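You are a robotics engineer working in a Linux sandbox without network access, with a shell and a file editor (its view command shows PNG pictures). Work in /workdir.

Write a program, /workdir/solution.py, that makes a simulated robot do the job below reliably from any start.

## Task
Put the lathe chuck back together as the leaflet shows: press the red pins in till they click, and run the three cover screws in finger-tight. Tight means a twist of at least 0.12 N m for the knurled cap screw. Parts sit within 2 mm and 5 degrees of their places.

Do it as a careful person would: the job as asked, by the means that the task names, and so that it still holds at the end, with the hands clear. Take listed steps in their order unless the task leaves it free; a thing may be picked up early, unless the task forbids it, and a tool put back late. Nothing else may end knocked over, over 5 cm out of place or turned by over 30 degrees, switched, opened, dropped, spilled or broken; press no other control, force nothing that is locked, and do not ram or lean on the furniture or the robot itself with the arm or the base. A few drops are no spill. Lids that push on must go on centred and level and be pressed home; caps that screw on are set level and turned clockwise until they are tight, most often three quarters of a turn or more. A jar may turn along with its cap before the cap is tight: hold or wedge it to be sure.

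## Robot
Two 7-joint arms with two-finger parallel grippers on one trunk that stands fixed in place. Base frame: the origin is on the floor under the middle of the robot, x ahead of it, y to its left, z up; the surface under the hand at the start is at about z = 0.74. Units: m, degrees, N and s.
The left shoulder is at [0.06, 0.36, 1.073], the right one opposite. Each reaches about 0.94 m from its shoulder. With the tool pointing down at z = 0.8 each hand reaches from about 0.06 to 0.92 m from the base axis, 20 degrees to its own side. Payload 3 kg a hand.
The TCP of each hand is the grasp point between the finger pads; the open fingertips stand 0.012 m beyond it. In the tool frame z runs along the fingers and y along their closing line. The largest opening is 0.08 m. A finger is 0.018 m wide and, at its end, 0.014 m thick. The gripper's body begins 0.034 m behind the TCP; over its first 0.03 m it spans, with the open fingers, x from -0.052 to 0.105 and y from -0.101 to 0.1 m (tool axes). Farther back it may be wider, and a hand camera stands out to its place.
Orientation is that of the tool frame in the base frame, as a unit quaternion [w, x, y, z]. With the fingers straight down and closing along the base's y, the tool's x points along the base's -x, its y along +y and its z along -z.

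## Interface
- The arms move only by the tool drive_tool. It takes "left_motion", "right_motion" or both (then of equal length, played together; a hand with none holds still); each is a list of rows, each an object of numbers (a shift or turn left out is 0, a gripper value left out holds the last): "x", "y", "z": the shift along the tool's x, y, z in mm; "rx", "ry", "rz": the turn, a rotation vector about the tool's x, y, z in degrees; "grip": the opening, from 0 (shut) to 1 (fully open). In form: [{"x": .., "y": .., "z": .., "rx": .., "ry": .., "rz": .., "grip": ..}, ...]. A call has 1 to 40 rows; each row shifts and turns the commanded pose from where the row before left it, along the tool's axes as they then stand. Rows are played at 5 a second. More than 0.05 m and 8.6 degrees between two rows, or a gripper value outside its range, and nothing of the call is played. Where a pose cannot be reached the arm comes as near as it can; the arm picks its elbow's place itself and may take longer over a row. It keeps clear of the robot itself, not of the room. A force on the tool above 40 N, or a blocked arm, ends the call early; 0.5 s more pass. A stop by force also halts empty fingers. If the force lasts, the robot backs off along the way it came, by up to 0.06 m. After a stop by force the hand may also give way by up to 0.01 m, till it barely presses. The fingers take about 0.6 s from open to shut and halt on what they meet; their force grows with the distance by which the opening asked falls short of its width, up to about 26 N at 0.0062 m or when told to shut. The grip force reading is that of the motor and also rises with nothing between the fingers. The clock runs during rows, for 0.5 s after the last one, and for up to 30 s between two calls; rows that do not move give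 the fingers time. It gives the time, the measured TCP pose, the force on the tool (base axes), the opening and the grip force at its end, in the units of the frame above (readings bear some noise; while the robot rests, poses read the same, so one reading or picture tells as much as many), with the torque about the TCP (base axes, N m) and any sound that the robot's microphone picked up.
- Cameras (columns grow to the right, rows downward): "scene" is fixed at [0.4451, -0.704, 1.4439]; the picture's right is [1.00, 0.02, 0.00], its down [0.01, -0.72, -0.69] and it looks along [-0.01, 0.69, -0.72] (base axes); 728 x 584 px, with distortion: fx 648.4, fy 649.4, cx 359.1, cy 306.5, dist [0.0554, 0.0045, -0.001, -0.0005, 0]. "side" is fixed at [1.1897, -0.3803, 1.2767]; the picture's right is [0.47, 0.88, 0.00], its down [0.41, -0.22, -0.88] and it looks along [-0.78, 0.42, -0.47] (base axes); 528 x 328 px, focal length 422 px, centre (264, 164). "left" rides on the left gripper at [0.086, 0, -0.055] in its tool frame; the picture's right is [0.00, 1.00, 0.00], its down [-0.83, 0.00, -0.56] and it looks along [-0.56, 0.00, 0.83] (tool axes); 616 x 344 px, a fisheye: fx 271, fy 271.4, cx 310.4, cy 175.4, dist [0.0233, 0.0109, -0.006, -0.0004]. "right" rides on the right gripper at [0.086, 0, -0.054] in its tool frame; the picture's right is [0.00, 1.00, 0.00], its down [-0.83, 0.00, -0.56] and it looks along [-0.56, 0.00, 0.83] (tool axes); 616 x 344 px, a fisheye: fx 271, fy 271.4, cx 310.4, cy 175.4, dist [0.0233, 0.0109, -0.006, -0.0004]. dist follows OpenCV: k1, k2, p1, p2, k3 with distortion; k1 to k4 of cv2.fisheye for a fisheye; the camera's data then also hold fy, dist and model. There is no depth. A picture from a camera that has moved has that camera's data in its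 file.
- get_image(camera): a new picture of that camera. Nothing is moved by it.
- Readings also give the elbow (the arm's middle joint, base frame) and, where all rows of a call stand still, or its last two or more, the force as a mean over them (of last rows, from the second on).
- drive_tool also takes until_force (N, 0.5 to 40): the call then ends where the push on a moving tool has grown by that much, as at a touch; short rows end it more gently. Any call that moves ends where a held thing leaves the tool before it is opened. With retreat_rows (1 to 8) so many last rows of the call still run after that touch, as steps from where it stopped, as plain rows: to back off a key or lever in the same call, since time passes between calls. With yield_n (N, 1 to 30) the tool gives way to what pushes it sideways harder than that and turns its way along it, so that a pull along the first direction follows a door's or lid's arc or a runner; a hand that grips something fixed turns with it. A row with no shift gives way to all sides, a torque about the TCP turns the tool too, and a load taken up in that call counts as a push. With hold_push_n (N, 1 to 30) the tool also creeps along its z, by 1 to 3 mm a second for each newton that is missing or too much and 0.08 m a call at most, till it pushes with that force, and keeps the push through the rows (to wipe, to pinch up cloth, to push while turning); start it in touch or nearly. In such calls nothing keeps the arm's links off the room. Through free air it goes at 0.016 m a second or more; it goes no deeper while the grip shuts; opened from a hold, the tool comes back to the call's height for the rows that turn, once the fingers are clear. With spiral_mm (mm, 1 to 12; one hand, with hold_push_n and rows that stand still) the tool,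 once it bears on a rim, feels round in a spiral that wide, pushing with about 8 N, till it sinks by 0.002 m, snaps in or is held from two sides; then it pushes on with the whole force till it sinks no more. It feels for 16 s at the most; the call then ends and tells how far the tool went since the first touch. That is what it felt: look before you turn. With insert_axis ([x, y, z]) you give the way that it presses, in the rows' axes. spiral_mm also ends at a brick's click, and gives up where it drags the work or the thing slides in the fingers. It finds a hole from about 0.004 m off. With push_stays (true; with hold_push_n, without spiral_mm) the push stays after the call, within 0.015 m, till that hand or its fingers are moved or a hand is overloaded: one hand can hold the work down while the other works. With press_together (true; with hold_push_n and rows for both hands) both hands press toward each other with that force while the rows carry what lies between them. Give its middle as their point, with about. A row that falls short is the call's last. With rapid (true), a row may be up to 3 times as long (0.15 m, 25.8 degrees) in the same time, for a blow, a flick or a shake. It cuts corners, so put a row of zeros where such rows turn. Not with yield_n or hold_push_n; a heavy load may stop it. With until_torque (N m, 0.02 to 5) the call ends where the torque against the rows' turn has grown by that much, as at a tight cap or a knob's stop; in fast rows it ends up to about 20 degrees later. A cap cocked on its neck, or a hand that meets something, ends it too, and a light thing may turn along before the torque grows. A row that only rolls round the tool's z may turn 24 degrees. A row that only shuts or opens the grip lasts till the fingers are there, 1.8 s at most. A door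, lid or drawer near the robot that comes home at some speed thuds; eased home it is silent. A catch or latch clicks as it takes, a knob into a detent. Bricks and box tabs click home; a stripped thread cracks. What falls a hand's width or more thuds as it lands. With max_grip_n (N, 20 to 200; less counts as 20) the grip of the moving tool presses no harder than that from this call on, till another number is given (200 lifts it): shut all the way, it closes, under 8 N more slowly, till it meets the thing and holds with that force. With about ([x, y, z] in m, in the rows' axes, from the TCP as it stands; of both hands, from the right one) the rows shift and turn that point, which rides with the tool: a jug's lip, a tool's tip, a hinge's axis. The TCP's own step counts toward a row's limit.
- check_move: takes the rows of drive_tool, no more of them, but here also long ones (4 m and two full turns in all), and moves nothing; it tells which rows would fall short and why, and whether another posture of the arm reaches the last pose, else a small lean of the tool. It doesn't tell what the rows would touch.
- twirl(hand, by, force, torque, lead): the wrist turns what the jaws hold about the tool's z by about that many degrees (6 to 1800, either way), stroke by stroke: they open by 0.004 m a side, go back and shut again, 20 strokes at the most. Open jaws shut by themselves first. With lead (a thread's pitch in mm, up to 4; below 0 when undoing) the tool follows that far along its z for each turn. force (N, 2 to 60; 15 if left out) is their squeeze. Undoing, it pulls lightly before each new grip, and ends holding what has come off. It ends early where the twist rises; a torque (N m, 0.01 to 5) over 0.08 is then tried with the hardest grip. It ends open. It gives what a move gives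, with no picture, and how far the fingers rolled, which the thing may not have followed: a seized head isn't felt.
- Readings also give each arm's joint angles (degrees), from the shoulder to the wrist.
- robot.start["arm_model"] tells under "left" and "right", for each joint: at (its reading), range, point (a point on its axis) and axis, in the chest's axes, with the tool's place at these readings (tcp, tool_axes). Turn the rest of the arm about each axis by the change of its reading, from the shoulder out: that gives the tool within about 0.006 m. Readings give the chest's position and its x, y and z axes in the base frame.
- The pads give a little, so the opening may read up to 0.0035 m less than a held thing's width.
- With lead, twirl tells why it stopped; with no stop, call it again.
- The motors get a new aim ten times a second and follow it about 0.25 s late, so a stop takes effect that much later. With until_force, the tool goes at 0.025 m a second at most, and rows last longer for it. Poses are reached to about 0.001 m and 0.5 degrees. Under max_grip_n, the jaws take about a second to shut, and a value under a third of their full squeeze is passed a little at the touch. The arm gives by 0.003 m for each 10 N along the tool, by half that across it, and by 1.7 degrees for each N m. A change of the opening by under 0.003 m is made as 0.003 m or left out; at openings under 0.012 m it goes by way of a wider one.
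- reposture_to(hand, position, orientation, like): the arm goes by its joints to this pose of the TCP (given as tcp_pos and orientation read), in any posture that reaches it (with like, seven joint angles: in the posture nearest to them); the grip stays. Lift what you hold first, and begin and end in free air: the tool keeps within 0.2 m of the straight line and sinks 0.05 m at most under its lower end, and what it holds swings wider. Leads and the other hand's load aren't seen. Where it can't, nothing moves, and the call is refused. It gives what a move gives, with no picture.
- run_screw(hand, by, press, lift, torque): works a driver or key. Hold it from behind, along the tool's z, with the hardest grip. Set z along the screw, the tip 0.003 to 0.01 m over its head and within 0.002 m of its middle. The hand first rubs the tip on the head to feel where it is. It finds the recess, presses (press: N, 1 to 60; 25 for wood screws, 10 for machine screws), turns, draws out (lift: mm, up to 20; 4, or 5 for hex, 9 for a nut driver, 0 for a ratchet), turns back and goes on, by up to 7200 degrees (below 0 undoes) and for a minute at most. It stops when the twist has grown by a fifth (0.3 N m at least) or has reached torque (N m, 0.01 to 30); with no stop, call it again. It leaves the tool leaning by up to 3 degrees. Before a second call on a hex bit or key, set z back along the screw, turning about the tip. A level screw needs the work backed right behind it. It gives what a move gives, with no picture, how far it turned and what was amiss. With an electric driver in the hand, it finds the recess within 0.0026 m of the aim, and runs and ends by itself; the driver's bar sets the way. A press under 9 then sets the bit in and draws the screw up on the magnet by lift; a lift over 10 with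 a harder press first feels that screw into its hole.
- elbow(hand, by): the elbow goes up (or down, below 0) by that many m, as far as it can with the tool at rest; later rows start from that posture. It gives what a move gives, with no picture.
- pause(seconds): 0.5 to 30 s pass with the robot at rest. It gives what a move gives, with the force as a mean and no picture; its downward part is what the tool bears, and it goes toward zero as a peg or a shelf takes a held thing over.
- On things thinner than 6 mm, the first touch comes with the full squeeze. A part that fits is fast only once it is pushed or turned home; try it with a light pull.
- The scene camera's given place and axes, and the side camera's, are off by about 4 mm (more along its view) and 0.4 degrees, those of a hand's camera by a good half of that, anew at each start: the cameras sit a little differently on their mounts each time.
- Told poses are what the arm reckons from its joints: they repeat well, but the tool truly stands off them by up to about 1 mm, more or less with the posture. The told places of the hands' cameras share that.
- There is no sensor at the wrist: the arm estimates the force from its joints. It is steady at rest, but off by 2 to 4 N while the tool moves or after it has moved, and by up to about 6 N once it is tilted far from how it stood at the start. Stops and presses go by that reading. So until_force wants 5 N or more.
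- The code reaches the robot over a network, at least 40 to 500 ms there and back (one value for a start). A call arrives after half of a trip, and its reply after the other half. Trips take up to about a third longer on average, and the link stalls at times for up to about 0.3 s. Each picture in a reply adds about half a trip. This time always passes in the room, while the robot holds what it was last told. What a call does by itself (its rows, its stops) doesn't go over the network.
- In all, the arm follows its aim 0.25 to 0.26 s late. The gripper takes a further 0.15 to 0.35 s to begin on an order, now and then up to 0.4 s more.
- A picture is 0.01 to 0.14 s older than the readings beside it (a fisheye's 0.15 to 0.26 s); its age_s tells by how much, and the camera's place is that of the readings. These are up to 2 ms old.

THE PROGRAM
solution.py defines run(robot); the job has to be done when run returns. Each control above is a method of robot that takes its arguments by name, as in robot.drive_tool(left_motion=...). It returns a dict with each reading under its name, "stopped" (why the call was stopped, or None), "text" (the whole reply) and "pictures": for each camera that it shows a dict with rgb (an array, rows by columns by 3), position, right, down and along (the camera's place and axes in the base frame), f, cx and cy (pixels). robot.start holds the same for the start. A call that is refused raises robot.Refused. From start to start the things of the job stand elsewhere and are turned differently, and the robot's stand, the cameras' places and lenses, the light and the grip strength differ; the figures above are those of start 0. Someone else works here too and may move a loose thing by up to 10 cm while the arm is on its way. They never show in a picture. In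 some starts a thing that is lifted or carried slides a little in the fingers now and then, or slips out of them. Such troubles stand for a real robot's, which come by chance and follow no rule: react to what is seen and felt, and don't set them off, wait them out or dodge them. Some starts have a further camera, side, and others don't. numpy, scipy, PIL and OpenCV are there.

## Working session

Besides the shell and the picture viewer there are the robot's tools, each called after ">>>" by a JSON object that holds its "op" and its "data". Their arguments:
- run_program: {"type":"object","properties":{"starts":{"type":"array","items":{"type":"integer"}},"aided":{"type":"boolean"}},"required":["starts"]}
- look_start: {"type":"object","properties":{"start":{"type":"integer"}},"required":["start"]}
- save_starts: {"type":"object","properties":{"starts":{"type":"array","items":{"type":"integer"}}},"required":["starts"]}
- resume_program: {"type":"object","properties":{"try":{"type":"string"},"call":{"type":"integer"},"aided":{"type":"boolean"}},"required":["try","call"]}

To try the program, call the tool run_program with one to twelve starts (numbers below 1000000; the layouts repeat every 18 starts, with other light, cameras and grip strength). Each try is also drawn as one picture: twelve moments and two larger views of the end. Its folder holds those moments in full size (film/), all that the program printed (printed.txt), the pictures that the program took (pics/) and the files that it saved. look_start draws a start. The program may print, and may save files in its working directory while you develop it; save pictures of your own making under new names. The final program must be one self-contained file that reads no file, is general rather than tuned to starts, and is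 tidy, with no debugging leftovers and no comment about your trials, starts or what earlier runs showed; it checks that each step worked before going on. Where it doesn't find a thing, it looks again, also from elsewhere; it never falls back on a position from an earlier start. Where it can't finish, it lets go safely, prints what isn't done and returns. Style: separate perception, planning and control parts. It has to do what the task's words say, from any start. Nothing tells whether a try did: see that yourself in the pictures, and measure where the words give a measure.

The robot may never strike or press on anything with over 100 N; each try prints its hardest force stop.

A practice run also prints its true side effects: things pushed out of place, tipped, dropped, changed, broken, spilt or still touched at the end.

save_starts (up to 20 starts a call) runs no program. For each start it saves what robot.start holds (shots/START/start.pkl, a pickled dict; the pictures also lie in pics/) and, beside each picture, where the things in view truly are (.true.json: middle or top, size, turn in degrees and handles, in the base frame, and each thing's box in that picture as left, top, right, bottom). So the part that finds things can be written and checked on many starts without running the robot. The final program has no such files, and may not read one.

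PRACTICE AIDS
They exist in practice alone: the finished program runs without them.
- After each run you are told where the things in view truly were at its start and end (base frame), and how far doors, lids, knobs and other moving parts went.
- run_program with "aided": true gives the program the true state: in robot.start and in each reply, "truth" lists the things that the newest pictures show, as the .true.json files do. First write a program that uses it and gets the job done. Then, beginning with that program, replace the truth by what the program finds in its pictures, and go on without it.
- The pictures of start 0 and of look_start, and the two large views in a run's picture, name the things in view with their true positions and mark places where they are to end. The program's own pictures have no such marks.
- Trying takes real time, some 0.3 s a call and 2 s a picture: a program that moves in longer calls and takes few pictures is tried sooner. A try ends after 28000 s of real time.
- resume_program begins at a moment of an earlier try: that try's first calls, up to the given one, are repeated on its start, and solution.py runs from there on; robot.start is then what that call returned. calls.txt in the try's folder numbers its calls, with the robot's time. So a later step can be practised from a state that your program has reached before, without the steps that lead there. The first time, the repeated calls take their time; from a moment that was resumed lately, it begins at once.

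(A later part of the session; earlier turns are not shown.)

```bash
cd /workdir && cat src/d_scene.py src/e_close.py
```

```text
# ======================================================================================================
# Perception: what stands where on the table
# ======================================================================================================

class Part:
    """A part of the job, where it was last seen, and whether it has been put in its place."""

    def __init__(self, shape, pose, fitted=False):
        self.shape, self.pose, self.fitted = shape, pose, fitted

    @property
    def centre(self):
        return apply(self.pose, self.shape.middle * Z)


class Scene:
    """The chuck (from the middle of its rim), the parts block, the leaflet and the parts."""

    def __init__(self):
        self.chuck = self.block = self.leaflet = self.free_table = None
        self.parts = []
        self.dismissed = []  # (shape, place) where a close look found no such part
        self.troubles = []  # places where fetching a part went wrong

    def loose(self, shape):
        return [part for part in self.parts if part.shape is shape and not part.fitted]

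    def easiest(self, shape):
        """The loose part of this kind that has given the least trouble and lies nearest to the chuck."""
        return min(self.loose(shape), default=None, key=lambda part: (
            sum(level_distance(part.centre, spot) < 20 for spot in self.troubles),
            level_distance(part.centre, place(self.chuck))))

    def support(self, points):
        """The height of the table, chuck plate or block under the points."""
        height = np.full(np.shape(points)[:-1], TABLE)
        if self.chuck is not None:
            height[level_distance(points, place(self.chuck)) < PLATE_RADIUS] += PLATE_HEIGHT
        if self.block is not None:
            local = apply(inverse(self.block), points)
            over = (np.abs(local[..., :2]) < np.array(BLOCK_SIZE) / 2).all(-1)
            height = np.where(over, TABLE + np.where(local[..., 0] > 0, BLOCK_STEPS[1], BLOCK_STEPS[0]), height)
        return height

    def clearance(self, points, ignore=()):
        """The distance from each point to the nearest thing that stands on the table, up to about 60 mm.
        Until the table has been seen, the leaflet may stand anywhere on its far side."""
        flat = points.reshape(-1, 3)
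        room = np.minimum(1000.0 - flat[:, 0] + np.maximum(flat[:, 2] - 1150, 0), 200)
        if self.chuck is None:
            room = np.minimum(room, np.maximum(flat[:, 2] - TABLE - LEAFLET_SIZE[2], 450 - flat[:, 0]))
        for pose, extent, distance in self.obstacles(ignore):
            near = np.flatnonzero((flat[:, 2] < pose[2, 3] + extent + 60)
                                  & (np.abs(flat[:, :2] - place(pose)[:2]) < extent + 60).all(1))
            if len(near):
                room[near] = np.minimum(room[near], distance(apply(inverse(pose), flat[near])))
        return room.reshape(points.shape[:-1])

    def obstacles(self, ignore):
        if self.chuck is not None:
            yield self.chuck, PLATE_RADIUS, chuck_distance
        if self.block is not None:
            yield self.block, BLOCK_SIZE[1], block_distance
        if self.leaflet is not None:
            yield self.leaflet, LEAFLET_SIZE[2], leaflet_distance
        for part in self.parts:
            if part not in ignore:
                yield part.pose, max(part.shape.radius, part.shape.tip), part.shape.distance


def chuck_distance(points):
    clamps = [box_distance(apply(turn(Z, -angle), points), (RIM_RADIUS, -8, PLATE_TOP), (97, 8, PLATE_TOP + 12))
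              for angle in SCREW_ANGLES]
    return np.min(clamps + [tube_distance(points, -RIM_HEIGHT, PLATE_TOP, PLATE_RADIUS),
                            tube_distance(points, PLATE_TOP, CAVITY_FLOOR, RIM_RADIUS),
                            tube_distance(points, PLATE_TOP, 0, RIM_RADIUS, CAVITY_RADIUS),
                            tube_distance(points, PLATE_TOP, -4, 19)], 0)


def block_distance(points):
    x, y = np.array(BLOCK_SIZE) / 2
    rails = [box_distance(points, (-69, side - 11, 0), (-38, side + 11, RAIL_HEIGHT)) for side in CRADLE_PLACES]
    return np.min(rails + [box_distance(points, (-x, -y, 0), (x, y, BLOCK_STEPS[0])),
                           box_distance(points, (0, -y, 0), (x, y, BLOCK_STEPS[1]))], 0)


def leaflet_distance(points):
    half, height = LEAFLET_SIZE[0] / 2, LEAFLET_SIZE[2]
    off_face = ((np.abs(points[:, 0]) - half) * height + points[:, 2] * half) / np.hypot(half, height)
    return np.max([off_face, np.abs(points[:, 1]) - LEAFLET_SIZE[1] / 2, points[:, 2] - height], 0) - 4


def hull_mask(view, points):
    mask = np.zeros(view.rgb.shape[:2], np.uint8)
    cv2.fillConvexPoly(mask, cv2.convexHull(view.project(points).round().astype(np.int32)), 1)
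    return mask


def hidden_mask(view, scene):
    """Where the fingers, the leaflet and the chuck's body hide the table in a picture."""
    rows, columns = np.indices(view.rgb.shape[:2])
    tip = view.project(apply(view.tool, vector(PAD_HALF, view.opening / 2 - 6, FINGERTIP + 4)))
    mask = ((rows > tip[1]) & (np.abs(columns - view.centre[0]) > tip[0] - view.centre[0])).astype(np.uint8)
    if scene.chuck is not None:
        rim = (RIM_RADIUS + 3) * heading(np.arange(0, 360, 10))
        mask |= hull_mask(view, apply(scene.chuck, np.vstack([rim + 2 * Z, rim + (PLATE_TOP + 12) * Z])))
    if scene.leaflet is not None:
        depth, width, height = LEAFLET_SIZE
        up, side = combinations(np.linspace(0, 1, 8), (-1, 1))
        for along in np.linspace(-width / 2 + 17, width / 2 - 17, 11):
            mask |= hull_mask(view, apply(scene.leaflet, np.vstack(
                [vector(side * (depth / 2 * (1 - up) + 5), along + end, up * (height + 6)) for end in (-23, 23)])))
    return mask


class Chart:
    """The views laid together as seen from straight above, and how far each cell looks like each kind of surface."""
    CELL = 2.5
    GRID = vector(*np.meshgrid(np.arange(150, 1000, CELL), np.arange(-720, 720, CELL), indexing="ij"))

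    def __init__(self, views, scene, height):
        self.points = self.GRID + vector(z=height)
        total, weights = 0, 1e-6
        for view in views:
            pixels, sight = view.project(self.points), place(view.pose) - self.points
            seen = view.in_picture(pixels) & (view.sample(pixels, hidden_mask(view, scene) * np.float32(1)) == 0)
            tone = tone_of(view.rgb)
            around = cv2.medianBlur(np.clip(45 * tone[..., 2], 0, 255).astype(np.uint8), 41) / np.float32(45)
            layers = view.sample(pixels, np.dstack([tone, tone[..., 2] - around]))
            layers[..., :3] -= self.table_tone(layers[seen][:, :3])
            weight = seen * (400 * sight[..., 2] / (sight ** 2).sum(-1)) ** 4
            total, weights = total + layers * weight[..., None], weights + weight
        red, blue, light, contrast = np.moveaxis(total / weights[..., None], -1, 0)
        warm = ramp(red - blue, 0.10, 0.22)
        self.table = (weights > 1e-3) * (1 - warm) * ramp(-red - blue, 0.42, 0.22) * ramp(light, -0.9, -0.5)
        on_table = self.table_top()
        red, blue, contrast, warm = red * on_table, blue * on_table, contrast * on_table, warm * on_table
        self.red = ramp(red + blue, 0.2, 0.6)
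        self.green = ramp(-red - blue, 0.22, 0.42)
        self.orange = ramp(np.minimum(red, -blue), 0.22, 0.36)
        self.beige = ramp(-blue, 0.21, 0.27) * ramp(red, 0.08, 0.16) * (1 - self.orange)
        self.grey = warm * ramp(-blue, 0.29, 0.23) * (1 - self.red)
        self.pale, self.dusky = self.grey * ramp(light, -0.6, -0.2), self.grey * ramp(light, 0.1, -0.25)
        self.dark = ramp(contrast, -0.15, -0.65) * (1 - self.red) * (1 - self.green) * (1 - self.orange)
        self.table *= on_table * (1 - self.dark)

    def table_top(self):
        """The cells within the table's outline."""
        solid = cv2.morphologyEx((self.table > 0.5).astype(np.uint8), cv2.MORPH_OPEN, np.ones((15, 15), np.uint8))
        if solid.any():
            cv2.fillConvexPoly(solid, cv2.convexHull(cv2.findNonZero(solid)), 1)
        return solid

    @staticmethod
    def table_tone(tones):
        """The table is the large, bright, blue surface."""
        tones = tones[tones[:, 2] > np.percentile(tones[:, 2], 90) - 0.9]
        blueness = tones[:, 1] - tones[:, 0]
        return np.median(tones[blueness > np.percentile(blueness, 92) - 0.14], 0)

    def mean(self, layer, region, extent, yaw=0.0):
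        """The mean of a layer over a region, given as a test of (x, y), laid on every cell in turn."""
        steps = np.arange(-int(extent / self.CELL), int(extent / self.CELL) + 1) * self.CELL
        local = apply(turn(Z, -yaw), vector(*np.meshgrid(steps, steps, indexing="ij")))
        kernel = region(local[..., 0], local[..., 1]).astype(np.float32)
        return cv2.filter2D(layer.astype(np.float32), -1, kernel / kernel.sum(), borderType=cv2.BORDER_CONSTANT)

    def ring_mean(self, layer, inner, outer):
        return self.mean(layer, lambda x, y: (np.hypot(x, y) >= inner) & (np.hypot(x, y) <= outer), outer)

    def box_mean(self, layer, x_range, half_width, yaw):
        return self.mean(layer, lambda x, y: (x >= x_range[0]) & (x <= x_range[1]) & (np.abs(y) <= half_width),
                         np.hypot(np.abs(x_range).max(), half_width), yaw)

    def peaks(self, score_at, least, count, apart, yaws=(0.0,)):
        """The best places by a score that may depend on the yaw, as poses on the chart's surface."""
        scores = np.array([score_at(yaw) for yaw in yaws[:len(yaws) if count > 0 else 1]])
        best, found = scores.max(0), []
        while len(found) < count and best.max() > least:
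            cell = np.unravel_index(best.argmax(), best.shape)
            found.append(upright(self.points[cell], yaws[scores[:, cell[0], cell[1]].argmax()]))
            best[level_distance(self.points, self.points[cell]) < apart] = 0
        return found


ON_TABLE = (8, 8, 0.5, 0.01, 0.01, 5)


def find_leaflet(views, chart):
    front, half = -LEAFLET_SIZE[0] / 2, LEAFLET_SIZE[1] / 2

    def score(yaw):
        foot = chart.box_mean(chart.pale, (front, front + 40), half, yaw)
        return 2 * foot - chart.box_mean(chart.pale, (front - 30, front + 40), half + 30, yaw) - 0.5
    guesses = [peak @ shift(y=along) for peak in chart.peaks(score, 0.25, 2, 80, np.arange(-40, 41, 4))
               for along in range(-60, 61, 20)]
    return best_fit(LEAFLET, views, guesses, ON_TABLE, reach=8).pose if guesses else None


def find_block(views, chart):
    x, y = np.array(BLOCK_SIZE) / 2
    for guess in chart.peaks(lambda yaw: chart.box_mean(chart.beige, (-x, x), y, yaw), 0.45, 1, 1, range(0, 180, 6)):
        guesses = raised(guess, TABLE - guess[2, 3]) @ turn(Z, (0, 180, -4, 176, 4, 184))
        return best_fit(BLOCK, views, guesses, ON_TABLE).pose
    return None


def find_chuck(views, scene):
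    chart = Chart(views, scene, TABLE + RIM_HEIGHT)
    score = chart.ring_mean(chart.pale, 50, RIM_RADIUS) - chart.ring_mean(chart.pale, 105, 135)
    guesses = [peak @ shift(*nudge) @ turn(Z, yaw) for peak in chart.peaks(lambda _: score, 0.25, 2, 100)
               for nudge in ((0, 0), (12, 0), (-12, 0), (0, 12), (0, -12)) for yaw in (0, 30)]
    if not guesses:
        return None
    centred = best_fit(CHUCK, views, guesses, (10, 10, 1, 0.01, 0.01, 5), reach=7)
    fit = best_fit(CHUCK, views, centred.pose @ turn(Z, np.arange(0, 120, 5)), (2, 2, 1, 0.01, 0.01, 3), reach=2.5)
    return fit.pose if fit.score > 0.17 else None


def cradles(block):
    """The poses in which the block's three cradles hold a pinion."""
    return block @ lying(vector(-66.3, CRADLE_PLACES, CRADLE_HEIGHT), 0)


def find_discs(views, chart, wanted):
    def band(layer, inner, outer):
        return chart.ring_mean(layer, inner, outer) - chart.ring_mean(layer, outer + 7, outer + 16)

    shining = np.maximum(chart.orange, chart.beige)
    scores = {GEAR: lambda: band(np.maximum(chart.dusky, 0.6 * chart.grey), 24, 47),
              RING: lambda: np.maximum(band(chart.orange, 20, 26), band(shining, 20, 26) - chart.ring_mean(shining, 0, 14)),
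              COVER: lambda: chart.ring_mean(chart.green, 18, 50)}
    for shape in wanted:
        yaws = np.arange(0, 120, 12) if shape is COVER else [0]
        guesses = [raised(peak, -7) @ turn(Z, yaw)
                   for peak in chart.peaks(lambda _: scores[shape](), 0.2, 3, 60) for yaw in yaws]
        fit = best_fit(shape, views, guesses, (6, 6, 3, 3, 3, 6)) if guesses else None
        if fit and fit.score > shape.least_score:
            yield Part(shape, fit.pose)


def find_rods(chart, scene, wanted):
    """The likeliest places of the pinions, pins and screws. A close look has to tell how each one lies."""
    def away_from(parts, gap):
        return np.min([np.ones(chart.points.shape[:2])] + [
            part.shape.distance(apply(inverse(part.pose), chart.points)) > gap for part in parts], 0)

    def guesses(shape, score_at, least, apart, yaws=(0.0,)):
        doubt = 0.6 ** sum(level_distance(chart.points, spot) < 12 for kind, spot in scene.dismissed if kind is shape)
        count = wanted.get(shape, 0) - sum(part.shape is shape for part in found)
        return [Part(shape, lying(place(peak), yaw_of(peak)) @ shift(z=-shape.middle))
                for peak in chart.peaks(lambda yaw: doubt * clear * score_at(yaw), least, count, apart, yaws)]

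    plain = chuck_distance(apply(inverse(scene.chuck), chart.points)) > 3
    steel, found = np.maximum(chart.grey, chart.dark), []
    if scene.block is not None:
        cradled = [Part(PINION, pose) for pose in cradles(scene.block)]
        found += [part for part in cradled if steel[away_from([part], -1) == 0].mean() > 0.55]
        plain = plain * away_from(cradled, 9)
        for hole in apply(scene.block, BLOCK_HOLES):
            plain = plain * (level_distance(chart.points, hole) > 7)
    bare = np.maximum(chart.table, scene.support(chart.points) > TABLE)
    clear = away_from(scene.parts, 3) * ramp(chart.ring_mean(bare, 14, 45), 0.25, 0.5)
    bar = steel * away_from(found, 9) * (level_distance(chart.points, place(scene.chuck)) > PLATE_RADIUS + 2)
    found += guesses(PINION, lambda yaw: 1.3 * chart.box_mean(bar, (-21, 21), 7, yaw)
                     - 0.8 * chart.box_mean(bar, (-32, 32), 20, yaw), 0.35, 35, range(0, 180, 15))
    dark = chart.dark * plain * away_from(found, 4)
    found += guesses(PIN, lambda _: chart.ring_mean(chart.red, 0, 5), 0.12, 14)
    return found + guesses(SCREW, lambda _: chart.ring_mean(dark, 0, 8) - chart.ring_mean(dark, 18, 26) / 2, 0.15, 18)


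def read_scene(scene, views, wanted):
    """Brings the scene up to date from overview pictures. `wanted` tells how many of each part are still loose."""
    scene.leaflet = scene.block = None
    chart = Chart(views, scene, TABLE)
    scene.leaflet = find_leaflet(views, chart)
    if scene.chuck is None:
        scene.chuck = find_chuck(views, scene)
    if scene.chuck is None:
        return
    scene.block = find_block(views, Chart(views, scene, TABLE + np.mean(BLOCK_STEPS)))
    chart = Chart(views, scene, scene.support(Chart.GRID) + 7)
    scene.free_table = chart.points[chart.ring_mean(chart.table, 0, 45) > 0.93] * [1, 1, 0] + TABLE * Z
    scene.parts = [part for part in scene.parts if part.fitted]
    scene.parts += find_discs(views, chart, [shape for shape in (GEAR, RING, COVER) if shape in wanted])
    scene.parts += find_rods(chart, scene, wanted)


# ======================================================================================================
# Perception: close looks at single things
# ======================================================================================================

def settled(scene, shape, pose):
    """A fitted pose, laid level if it is nearly so, and not sunk into what is under it."""
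    if isinstance(shape, Disc):
        rest = scene.support(place(pose)[None])[0]
        flat = angle_between(axis_of(pose), Z) < 2.5
        return upright(vector(*pose[:2, 3], max(pose[2, 3], rest)), yaw_of(pose)) if flat else pose
    head, rise = apply(pose, shape.head * Z), 90 - angle_between(axis_of(pose), Z)
    rest = scene.support(head[None])[0] + shape.radius
    if scene.block is not None and level_distance(apply(cradles(scene.block), shape.head * Z), head).min() < 6:
        rest = TABLE + CRADLE_HEIGHT
    if abs(rise) < 9 and head[2] < rest + 3:
        head[2], rise = np.clip(head[2], rest, rest + 0.8), 0
    return lying(head, yaw_of(pose, 2), rise) @ shift(z=-shape.head)


def locate_rod(scene, part, views):
    """Finds the head first, then tries every way in which the rod may point from there."""
    shape, spread, head = part.shape, (4, 4, 4, 15, 15, 0.01), part.shape.head
    seen = vector(*part.centre[:2], scene.support(part.centre[None])[0] + shape.radius)
    spots = seen + np.vstack([np.zeros(3), 5 * heading(np.arange(0, 360, 60)), 9.5 * heading(np.arange(30, 360, 60))])
    spot, yaw = combinations(range(len(spots)), range(0, 360, 36))
    guesses = np.concatenate([lying(spots[spot], yaw + 14 * spot) @ shift(z=-head), [part.pose]])
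    rough = best_fit(shape, views, guesses, spread, 6, head)
    yaw, rise = combinations(range(0, 360, 20), (0, 30, -25, 55))
    guesses = lying(apply(rough.pose, head * Z), np.r_[yaw, 0], np.r_[rise, 90]) @ shift(z=-head)
    return best_fit(shape, views, np.concatenate([guesses, [rough.pose]]), spread, 3.5, head)


def locate_disc(part, views):
    nudges = np.vstack([np.zeros(3), 6 * heading(np.arange(0, 360, 60))])
    nudge, yaw = combinations(range(len(nudges)), range(0, 120, 10) if part.shape is COVER else [0])
    return best_fit(part.shape, views, part.pose @ upright(nudges[nudge], yaw), (4, 4, 3, 3, 3, 5), 6)


def locate(scene, part, views):
    """Brings a part's pose, and the block's if that is in view, up to date; tells whether the part is there."""
    if scene.block is not None and level_distance(part.centre, place(scene.block)) < BLOCK_SIZE[1]:
        fit = fit_shape(BLOCK, views, scene.block, (3, 3, 0.01, 0.01, 0.01, 1.5))
        if fit.score > BLOCK.least_score:
            scene.block = fit.pose
    fit = locate_disc(part, views) if isinstance(part.shape, Disc) else locate_rod(scene, part, views)
    if fit.score > part.shape.least_score:
        part.pose = settled(scene, part.shape, fit.pose)
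    return fit.score > part.shape.least_score


def still_there(part, view):
    fit = fit_shape(part.shape, [view], part.pose, (1.5, 1.5, 1.5, 1.5, 1.5, 1.5), (4, 2, 1.2), part.shape.middle)
    moved = np.linalg.norm(apply(fit.pose, part.shape.middle * Z) - part.centre)
    return fit.score > 0.75 * part.shape.least_score and moved < 2.5


def locate_chuck(guess, views, turns):
    return best_fit(CHUCK, views, guess @ turn(Z, turns), (3, 3, 3, 0.01, 0.01, 2), reach=4)


def locate_near(shape, view, guess):
    """The pose of a part that is held in a hand, where it was taken or has slid to."""
    pivot = shape.head if isinstance(shape, Rod) else shape.grip_height - 8
    spread = (0.8, 0.8, 0.8, 2.5, 2.5, 2.5 if shape is COVER else 0.01)
    return fit_shape(shape, [view], guess, spread, (5, 3, 2, 1.5, 1.2), pivot)
```

```bash
cd /workdir && cat src/f_planning.py src/g_grasps.py
```

```text
# ======================================================================================================
# Planning: where the hands can be, and how they get there
# ======================================================================================================

class Setback(Exception):
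    """A step did not work out; the job looks afresh and tries it again."""


class Kinematics:
    """An arm's joints, from the model that the robot gives at the start."""
    EASY_POSTURE = np.array([15.0, 15, 10, 130, 0, 45, 0])
    STIFFNESS = np.array([0.3, 0.06, 0.3, 0.06, 0.15, 0.06, 0])
    MARGINS = np.array([(10, -10), (8, -8), (10, -10), (18, -7), (10, -10), (8, -8), (14, -14)])

    def __init__(self, start, side):
        model = start["arm_model"][side]
        chest = frame(np.transpose(start["chest axes"]), 1000 * np.array(start["chest position"]))
        self.rest, self.limits = np.array(model["at"]), np.array(model["range"], float)
        self.pivots = apply(chest, 1000 * np.array(model["point"]))
        self.axes = unit(np.array(model["axis"]) @ chest[:3, :3].T)
        self.tool = chest @ frame(np.transpose(model["tool_axes"]), 1000 * np.array(model["tcp"]))

    def forward(self, joints):
        """The tool poses, and the joints' pivots and axes, for a stack of postures."""
        carried, pivots, axes = frame() * np.ones((len(joints), 1, 1)), [], []
        for pivot, axis, angle in zip(self.pivots, self.axes, (joints - self.rest).T):
            pivots.append(apply(carried, pivot))
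            axes.append(carried[:, :3, :3] @ axis)
            carried = carried @ frame(origin=pivot) @ turn(axis, angle) @ frame(origin=-pivot)
        return carried @ self.tool, np.stack(pivots, 1), np.stack(axes, 1)

    def solve(self, goals):
        """An easy posture for each goal, and whether it gets there well within the joints' ranges."""
        joints = np.tile(self.EASY_POSTURE, (len(goals), 1))
        (low, high), middle = (self.limits + self.MARGINS).T, self.limits[6].mean()
        joints[:, 6] = self.twist_to(goals, joints)
        for step in range(40):
            tools, pivots, axes = self.forward(joints)
            twist = Rotation.from_matrix(goals[:, :3, :3] @ np.swapaxes(tools[:, :3, :3], 1, 2)).as_rotvec()
            error = np.hstack([place(goals) - place(tools), 300 * twist])
            jacobian = np.radians(np.dstack([np.cross(axes, place(tools)[:, None] - pivots), 300 * axes]))
            ease = (self.EASY_POSTURE - joints) * self.STIFFNESS * (step < 28)
            change = self.joint_step(jacobian, error, ease)
            free = ~(((joints <= low) & (change < 0)) | ((joints >= high) & (change > 0))) | (np.arange(7) == 6)
            change = self.joint_step(jacobian * free[..., None], error, ease * free)
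            joints += change * np.minimum(1, 20 / (np.abs(change).max(1, keepdims=True) + 1e-9))
            joints[:, :6] = np.clip(joints[:, :6], low[:6], high[:6])
            joints[:, 6] = middle + wrap(joints[:, 6] - middle)
        return joints, (np.linalg.norm(error, axis=1) < 1.5) & (joints[:, 6] > low[6]) & (joints[:, 6] < high[6])

    @staticmethod
    def joint_step(jacobian, error, ease):
        """The change of the joints nearest to `ease` that takes the tool's error away."""
        gain = jacobian @ np.linalg.inv(np.swapaxes(jacobian, 1, 2) @ jacobian + 0.03 * np.eye(6))
        return ease + (gain @ (error - (ease[:, None] @ jacobian)[:, 0])[..., None])[..., 0]

    def twist_to(self, goals, joints):
        tools, _, axes = self.forward(joints)
        step = inverse(tools) @ goals
        roll = np.degrees(np.arctan2(step[:, 1, 0] - step[:, 0, 1], step[:, 0, 0] + step[:, 1, 1]))
        return joints[:, 6] + roll * np.sign((axes[:, 6] * axis_of(tools)).sum(1))

    def strain(self, joints):
        return np.abs((joints - self.EASY_POSTURE) * self.STIFFNESS).sum(-1) / 10

    def link_balls(self, joints):
        """The centres of balls of LINK_RADIUS that hold the forearm and wrist."""
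        tools, pivots, _ = self.forward(joints)
        forearm = pivots[:, 4:5] + np.linspace(0, 1, 6)[:, None] * (pivots[:, 3:4] - pivots[:, 4:5])
        return np.concatenate([forearm, apply(tools, vector(z=np.array([-170, -230])))], 1)


LINK_RADIUS, BASE_RADIUS, GREATEST_STRAIN = 68.0, 125.0, 3.0
HAND_BOXES = [((-22, -102, -60), (22, 102, -34)), ((-33, -102, -100), (33, 102, -60)),
              ((-52, -20, -80), (-30, 20, -42)), ((70, -15, -75), (105, 15, -38)), ((22, -20, -95), (90, 20, -50))]


def box_points(low, high, spacing):
    points = vector(*combinations(*(np.linspace(a, b, 1 + int(np.ceil((b - a) / spacing))) for a, b in zip(low, high))))
    return points[box_distance(points, low, high) > -0.1]


def hand_balls(opening, load=None):
    """Points on the hand, and on the part (shape, pose in the hand) it carries, with the room each is to keep."""
    fingers = np.vstack([box_points(low, high, 6 if high[2] > 0 else 11) for low, high in finger_boxes(opening)])
    angle, back = combinations(np.arange(0, 360, 20), (-100, -140))
    rest = [box_points(low, high, 22) for low, high in HAND_BOXES] + [82 * heading(angle) + vector(z=back)]
    points = np.vstack([fingers] + rest)
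    room = np.where(points[:, 2] < -33, 6.0, np.where(points[:, 2] < PAD_BACK, 2.0, 0.8))
    if load:
        carried = apply(load[1], np.vstack([rim.point[::4] for rim in load[0].rims + load[0].extra]))
        points, room = np.vstack([points, carried]), np.r_[room, np.zeros(len(carried))]
    return points, room


class Planner:
    CRUISE_HEIGHTS = np.array([0, 820, 870, 920, 990, 1070])

    def __init__(self, scene, shoulders):
        self.scene, self.shoulders = scene, shoulders

    def room(self, tools, opening, ignore=(), load=None):
        """For each tool pose, the room to spare towards the things on the table, and towards the table."""
        points, keep = hand_balls(opening, load)
        placed = apply(tools, points)
        clearance = np.min([self.scene.clearance(placed, ignore)]
                           + [level_distance(placed, shoulder) - BASE_RADIUS for shoulder in self.shoulders], 0)
        return (clearance - keep).min(-1), (placed[..., 2] - TABLE - keep).min(-1)

    def link_room(self, arm, joints):
        centres = arm.kinematics.link_balls(joints)
        return np.minimum(self.scene.clearance(centres), centres[..., 2] - TABLE).min(-1) - LINK_RADIUS

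    def costs(self, arm, tools, opening, ignore=(), load=None, wish=8.0):
        """What each tool pose costs in tightness and strain (infinite where it cannot be taken), and its posture."""
        cost, joints = np.full(len(tools), np.inf), np.zeros((len(tools), 7))
        room, above = np.hstack([np.zeros((2, 0))] + [self.room(tools[i:i + 200], opening, ignore, load)
                                                      for i in range(0, len(tools), 200)])
        free = (room > 0) & (above > -0.1) & (place(tools)[:, 1] * arm.sign > -270)
        if free.any():
            joints[free], reached = arm.kinematics.solve(tools[free])
            strain = arm.kinematics.strain(joints[free])
            cost[free] = np.where(reached & (strain < GREATEST_STRAIN) & (self.link_room(arm, joints[free]) > 0),
                                  strain + 4 * ramp(room[free], wish, 0) ** 2, np.inf)
        return cost, joints

    def lifts(self, arm, pose):
        """The pose and those straight above it that the arm can take, as (pose, posture)."""
        poses = raised(pose, np.unique(np.maximum(self.CRUISE_HEIGHTS - pose[2, 3], 0)))
        joints, reached = arm.kinematics.solve(poses)
        clear = self.room(poses, arm.opening, load=arm.load)[0] > 0
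        reached &= clear & (arm.kinematics.strain(joints) < GREATEST_STRAIN)
        count = 1 + int(np.cumprod(reached[1:]).sum())
        return list(zip(poses[:count], joints[:count]))

    def route(self, arm, goal):
        """Stops (pose, posture) that lead to the goal: straight up and down at the ends, by the joints between.
        A stop without a posture is reached in a straight line."""
        rises, falls = [(arm.tool, arm.joints)] + self.lifts(arm, arm.tool)[1:], self.lifts(arm, goal)
        ends = sorted(((rise, fall) for rise in rises for fall in falls), key=lambda end: end[0][0][2, 3] + end[1][0][2, 3])
        turning = downward(vector(430, np.array([150, 330]) * arm.sign, np.array([[950], [1070]])).reshape(-1, 3), 180)
        for between in [[]] + [[stop] for stop in zip(turning, arm.kinematics.solve(turning)[0])]:
            for rise, fall in ends:
                stops = [rise] + between + [fall]
                if all(self.leg_is_clear(arm, a[1], b[1]) for a, b in zip(stops, stops[1:])):
                    return [(rise[0], None)] + stops[1:] + [(goal, None)]
        raise Setback("there is no clear way for the %s hand" % arm.side)

    def leg_is_clear(self, arm, start, end):
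        joints = start + np.linspace(0, 1, 6 + int(np.abs(end - start).max() / 7))[:, None] * (end - start)
        tools = arm.kinematics.forward(joints)[0]
        room, above = self.room(tools, arm.opening, load=arm.load)
        other, hand = arm.other, apply(tools, hand_balls(arm.opening)[0][::3])
        to_hand = cKDTree(apply(other.tool, hand_balls(other.opening)[0])).query(hand)[0].min()
        to_links = cKDTree(other.kinematics.link_balls(other.joints[None])[0]).query(hand)[0].min() - LINK_RADIUS
        return min(room.min(), above.min() - 26, self.link_room(arm, joints).min(), to_hand - 5, to_links) > 14

    def viewpoint(self, arm, target, earlier, distances, ignore):
        """A tool pose from which the camera has a clear, close view of the target, unlike the earlier views."""
        yaw, pitch, distance = combinations(np.arange(0, 360, 30), (-22, 0, 18), distances)
        tools = downward(np.zeros(3), yaw, pitch)
        cameras = tools @ arm.mount
        eyes = target - distance[:, None] * axis_of(cameras)
        tools = frame(origin=eyes - place(cameras)) @ tools
        cost, joints = self.costs(arm, raised(tools, -18), FULL_OPENING, wish=15)
        sight = target + np.linspace(0.06, 0.7, 22)[:, None] * (eyes - target)[:, None]
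        cost += 6 * ramp(self.scene.clearance(sight, ignore).min(1), 6, 0)
        cost += distance / 40 + np.abs(pitch) / 25 + np.abs(joints - arm.joints).max(1) / 120
        for view in earlier:
            cost += 6 * ramp(angle_between(eyes - target, place(view.pose) - target), 45, 15)
        if not np.isfinite(cost.min()):
            raise Setback("the %s hand finds no place to look from" % arm.side)
        return tools[cost.argmin()]


# ======================================================================================================
# Planning: how parts are taken, passed on and put in their places
# ======================================================================================================

HOVER, HEAD_GRIP, PINION_GRIP = 45.0, 14.0, 6.0

# Tool poses that close on a part `width` wide from `opening`, and what each costs for its awkwardness.
Grips = namedtuple("Grips", "tools width opening cost")
Grasp = namedtuple("Grasp", "arm tool width opening direct")


class Seat:
    """A place in the chuck, at an angle round it, and the part that has been set into it."""

    def __init__(self, shape, angle=0):
        self.shape, self.angle, self.part, self.done = shape, angle, None, False

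    def pose(self, chuck, short=0.0):
        """The part's pose when it is home, or short of that by so much."""
        if isinstance(self.shape, Disc):
            return chuck @ upright((self.shape.seat + short) * Z, self.angle)
        if self.shape is PINION:
            home = lying(PINION_HOME * heading(self.angle) - BORE_DEPTH * Z, self.angle + 180)
        else:
            home = lying(HOLE_CIRCLE * heading(self.angle) + (self.shape is SCREW) * EAR_TOP * Z, self.angle, -90)
        return chuck @ home @ shift(z=-short)

    @property
    def entry(self):
        """How far short of home the part is lined up with its place."""
        if isinstance(self.shape, Disc):
            return 14 - self.shape.seat
        return self.shape.tip + (RIM_RADIUS - PINION_HOME + 6 if self.shape is PINION else 6)

    @property
    def let_go(self):
        """How far short of home the fingers let go of it."""
        return {PINION: 14.0, PIN: 5.0, SCREW: 6.7}.get(self.shape, 0.0)

    @property
    def release_opening(self):
        return (self.shape.hub if isinstance(self.shape, Disc) else 2 * self.shape.radius) + 7

    @property
    def rolls(self):
        """The turns about its own axis with which the part may go in."""
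        return {COVER: PIN_ANGLES, PINION: (0,)}.get(self.shape, tuple(range(0, 360, 30)))


def pinch(point, yaw, pitch):
    """Tool poses whose fingertips reach down to the point and no lower, however they lean."""
    corner = 5 * np.abs(np.sin(np.radians(pitch)))
    return downward(point + vector(z=corner), yaw, pitch) @ shift(x=4 * np.sign(pitch), z=-FINGERTIP)


def direct_grips(part):
    """A disc by its hub, a pinion by its outer collar, a pin or screw by its shank with the head left free."""
    shape = part.shape
    if isinstance(shape, Disc):
        yaw, pitch = combinations(np.arange(0, 360, 15), (0, 15, 30, -15))
        return [Grips(part.pose @ pinch((shape.grip_height - FINGERTIP) * Z, yaw, pitch), shape.hub, shape.hub + 20,
                      np.abs(pitch) / 8 + (shape is COVER) * np.abs(wrap(yaw, 120)) / 30)]
    astride = frame(np.stack([Z, Y, -X], 1))
    if shape is PINION:
        return [Grips(part.pose @ shift(8.6, 0, PINION_GRIP) @ astride @ turn(Z, (0, 180)), 18, 30, np.zeros(2))]
    if abs(90 - angle_between(axis_of(part.pose), Z)) > 5:
        return []
    tool = part.pose @ shift(FINGERTIP + 1.2 - shape.radius, 0, PAD_HALF + 2) @ astride
    return [Grips(tool[None], shape.shank, shape.shank + spare, np.array([cost])) for spare, cost in ((12, 0), (6, 1))]


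def rough_grips(part):
    """Grips that can only move a rod to where it lies better: across its head, or from end to end."""
    shape, rise = part.shape, abs(90 - angle_between(axis_of(part.pose), Z))
    if isinstance(shape, Disc):
        return []
    ways = [(shape.head, 2 * shape.radius, range(0, 360, 30) if rise > 70 else (0, 180, 12, -12, 168, 192), 0)]
    if rise < 25 and shape is not PINION:
        ways.append((shape.middle, shape.tip - shape.back, (90, 270), 1.5))
    grips = []
    for along, width, yaws, cost in ways:
        yaw, pitch, depth, ahead = combinations(yaws, (-22, -10, 0, 15, 30, 45), (6.5, 5, 3.3), (-5, 0, 5))
        bearing = yaw_of(part.pose, 2) + yaw
        tools = pinch(apply(part.pose, along * Z) - vector(z=depth) + ahead[:, None] * heading(bearing), bearing, pitch)
        usable = np.abs(apply(inverse(tools), apply(part.pose, along * Z))[:, 0]) < 6.5
        awkward = cost + np.abs(pitch) / 25 - depth / 3 + np.abs(ahead) / 6 + (rise <= 70) * np.abs(wrap(yaw, 90)) / 5
        grips += [Grips(tools[usable], width, width + spare, awkward[usable] + 8 / spare) for spare in (10, 5)]
    return grips


def lowering(load, opening):
    """The tool's pitch, and its height over the table, at which its load rests best there; and how ill it rests."""
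    shape, held = load
    pitch = np.arange(-45, 46)
    tools, (points, keep) = downward(np.zeros(3), 0, pitch), hand_balls(opening, load)
    needed = keep - apply(tools, points)[..., 2]
    height, drop = needed.max(1), needed.max(1) - needed[:, keep == 0].max(1)
    lean = angle_between(axis_of(tools @ held), Z)
    cost = drop + (lean if isinstance(shape, Disc) else np.abs(lean - 89.5)) / 8 + np.abs(pitch) / 60
    return pitch[cost.argmin()], height[cost.argmin()], cost.min()


def approach_costs(planner, arm, tools, opening, ignore=(), height=HOVER):
    """The cost of each tool pose, if it can also be reached straight down from that height."""
    cost = planner.costs(arm, tools, opening, ignore, wish=4)[0]
    for share in (0.35, 1):
        kept = np.flatnonzero(np.isfinite(cost))
        cost[kept] += 0.1 * planner.costs(arm, raised(tools[kept], share * height), opening, ignore)[0]
    return cost


def placing_costs(planner, arm, seat, helds):
    """The cost of putting in a part held in each of these ways, for each roll with which it may go in."""
    def tools(short):
        return (seat.pose(planner.scene.chuck, short) @ turn(Z, seat.rolls) @ inverse(helds)[:, None]).reshape(-1, 4, 4)

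    cost = planner.costs(arm, tools(seat.let_go), seat.release_opening, wish=1)[0]
    cost += approach_costs(planner, arm, tools(seat.entry), seat.release_opening)
    return cost.reshape(len(helds), -1) / 2


def plan_grasp(planner, arms, part, seat):
    """The best grasp from which the part can go on to its seat, or failing that, one that can move it."""
    for direct, families in ((True, direct_grips(part)), (False, rough_grips(part))):
        options = []
        for rank, arm in enumerate(arms):
            for grips in families:
                cost = grips.cost + approach_costs(planner, arm, grips.tools, grips.opening, [part]) + 0.7 * rank
                best = [i for i in np.argsort(cost)[:12 if direct else 60] if np.isfinite(cost[i])]
                helds = inverse(grips.tools[best]) @ part.pose
                if not direct:
                    cost[best] += [lowering((part.shape, held), grips.opening)[2] for held in helds]
                elif best and part.shape not in (PIN, SCREW):
                    cost[best] += placing_costs(planner, arm, seat, helds).min(1)
                options += [(cost[i], Grasp(arm, grips.tools[i], grips.width, grips.opening, direct))
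                            for i in best if np.isfinite(cost[i])]
        if options:
            return min(options, key=lambda option: option[0])[1]
    raise Setback("no hand can get at the %s" % part.shape.name)


def plan_set_down(planner, arm):
    """A tool pose that lays the load on a free piece of the table, where it is easy to take again."""
    shape, held = arm.load
    pitch, height, _ = lowering(arm.load, arm.opening + 8)
    spots, chosen_spots = planner.scene.free_table, []
    remoteness = (level_distance(spots, place(arm.tool)) + 2 * level_distance(spots, vector(520, 230 * arm.sign))
                  + 1e3 * (planner.scene.clearance(spots + 8 * Z) < min(shape.radius + 40, 58)))
    while len(chosen_spots) < 8 and len(spots):
        chosen_spots.append(spots[remoteness.argmin()])
        remoteness = remoteness + 1e4 * (level_distance(spots, chosen_spots[-1]) < 50)
    rank, yaw = combinations(range(len(chosen_spots)), range(0, 360, 30))
    tools = downward(np.reshape(chosen_spots, (-1, 3))[rank] + (height + 0.2) * Z, yaw, pitch)
    cost = approach_costs(planner, arm, tools, arm.opening + 8) + rank / 3
    if isinstance(shape, Rod):
        cost += np.abs(wrap(yaw_of(tools @ held, 2) - 180)) / 40
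    if not np.isfinite(cost).any():
        raise Setback("there is no free place to lay the %s down" % shape.name)
    return tools[cost.argmin()]


def plan_meeting(planner, holder, towards):
    """The pose in which one hand offers the head of its pin or screw, and the pose, in that part's frame,
    in which the other hand takes it with its fingers crossed to the first one's."""
    scene, taker = planner.scene, holder.other
    x, y, z, yaw, flip = combinations(np.arange(380, 660, 45), np.arange(-230, 231, 45), (850, 890, 950), (-20, 0, 20),
                                      (90, 270))
    spots = vector(x, y, z)
    cost = (level_distance(spots, towards) + level_distance(spots, place(holder.tool)) / 3 + 2 * (z - 850)) / 150
    cost += 6 * ramp(level_distance(spots, place(scene.chuck)), 150, 80) + (scene.support(spots) > TABLE) + np.abs(yaw) / 40
    offers, takes = downward(spots, 90 * holder.sign + yaw, -45), shift(z=-HEAD_GRIP) @ turn(Z, flip)
    for batch in np.array_split(np.argsort(cost), 8):
        taking = offers[batch] @ holder.load[1] @ takes[batch]
        total = cost[batch] + planner.costs(holder, offers[batch], 25, wish=35)[0]
        total += (planner.costs(taker, taking, 25, wish=35)[0] + planner.costs(taker, taking @ shift(z=-70), 25)[0]) / 2
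        if np.isfinite(total).any():
            return offers[batch[total.argmin()]], takes[batch[total.argmin()]]
    raise Setback("the hands find no place to meet")


def plan_stroke(planner, arm, seat):
    """The yaw at which the hand begins each clockwise stroke on a screw, and how far the stroke goes."""
    yaws = -np.arange(0, 360, 12)
    tools = downward(place(seat.pose(planner.scene.chuck)) + (HEAD_GRIP + 2) * Z, yaws)
    cost, joints = planner.costs(arm, tools, seat.release_opening)
    low, high = arm.kinematics.limits[6]
    ease = np.where(np.isfinite(cost), np.minimum(joints[:, 6] - low, high - joints[:, 6]) - 30, -1)
    for length in range(240, 47, -24):
        least = np.min([np.roll(ease, -step) for step in range(length // 12 + 1)], 0)
        if least.max() > 0:
            return yaws[least.argmax()], length
    raise Setback("there is no room to turn the screw")
```

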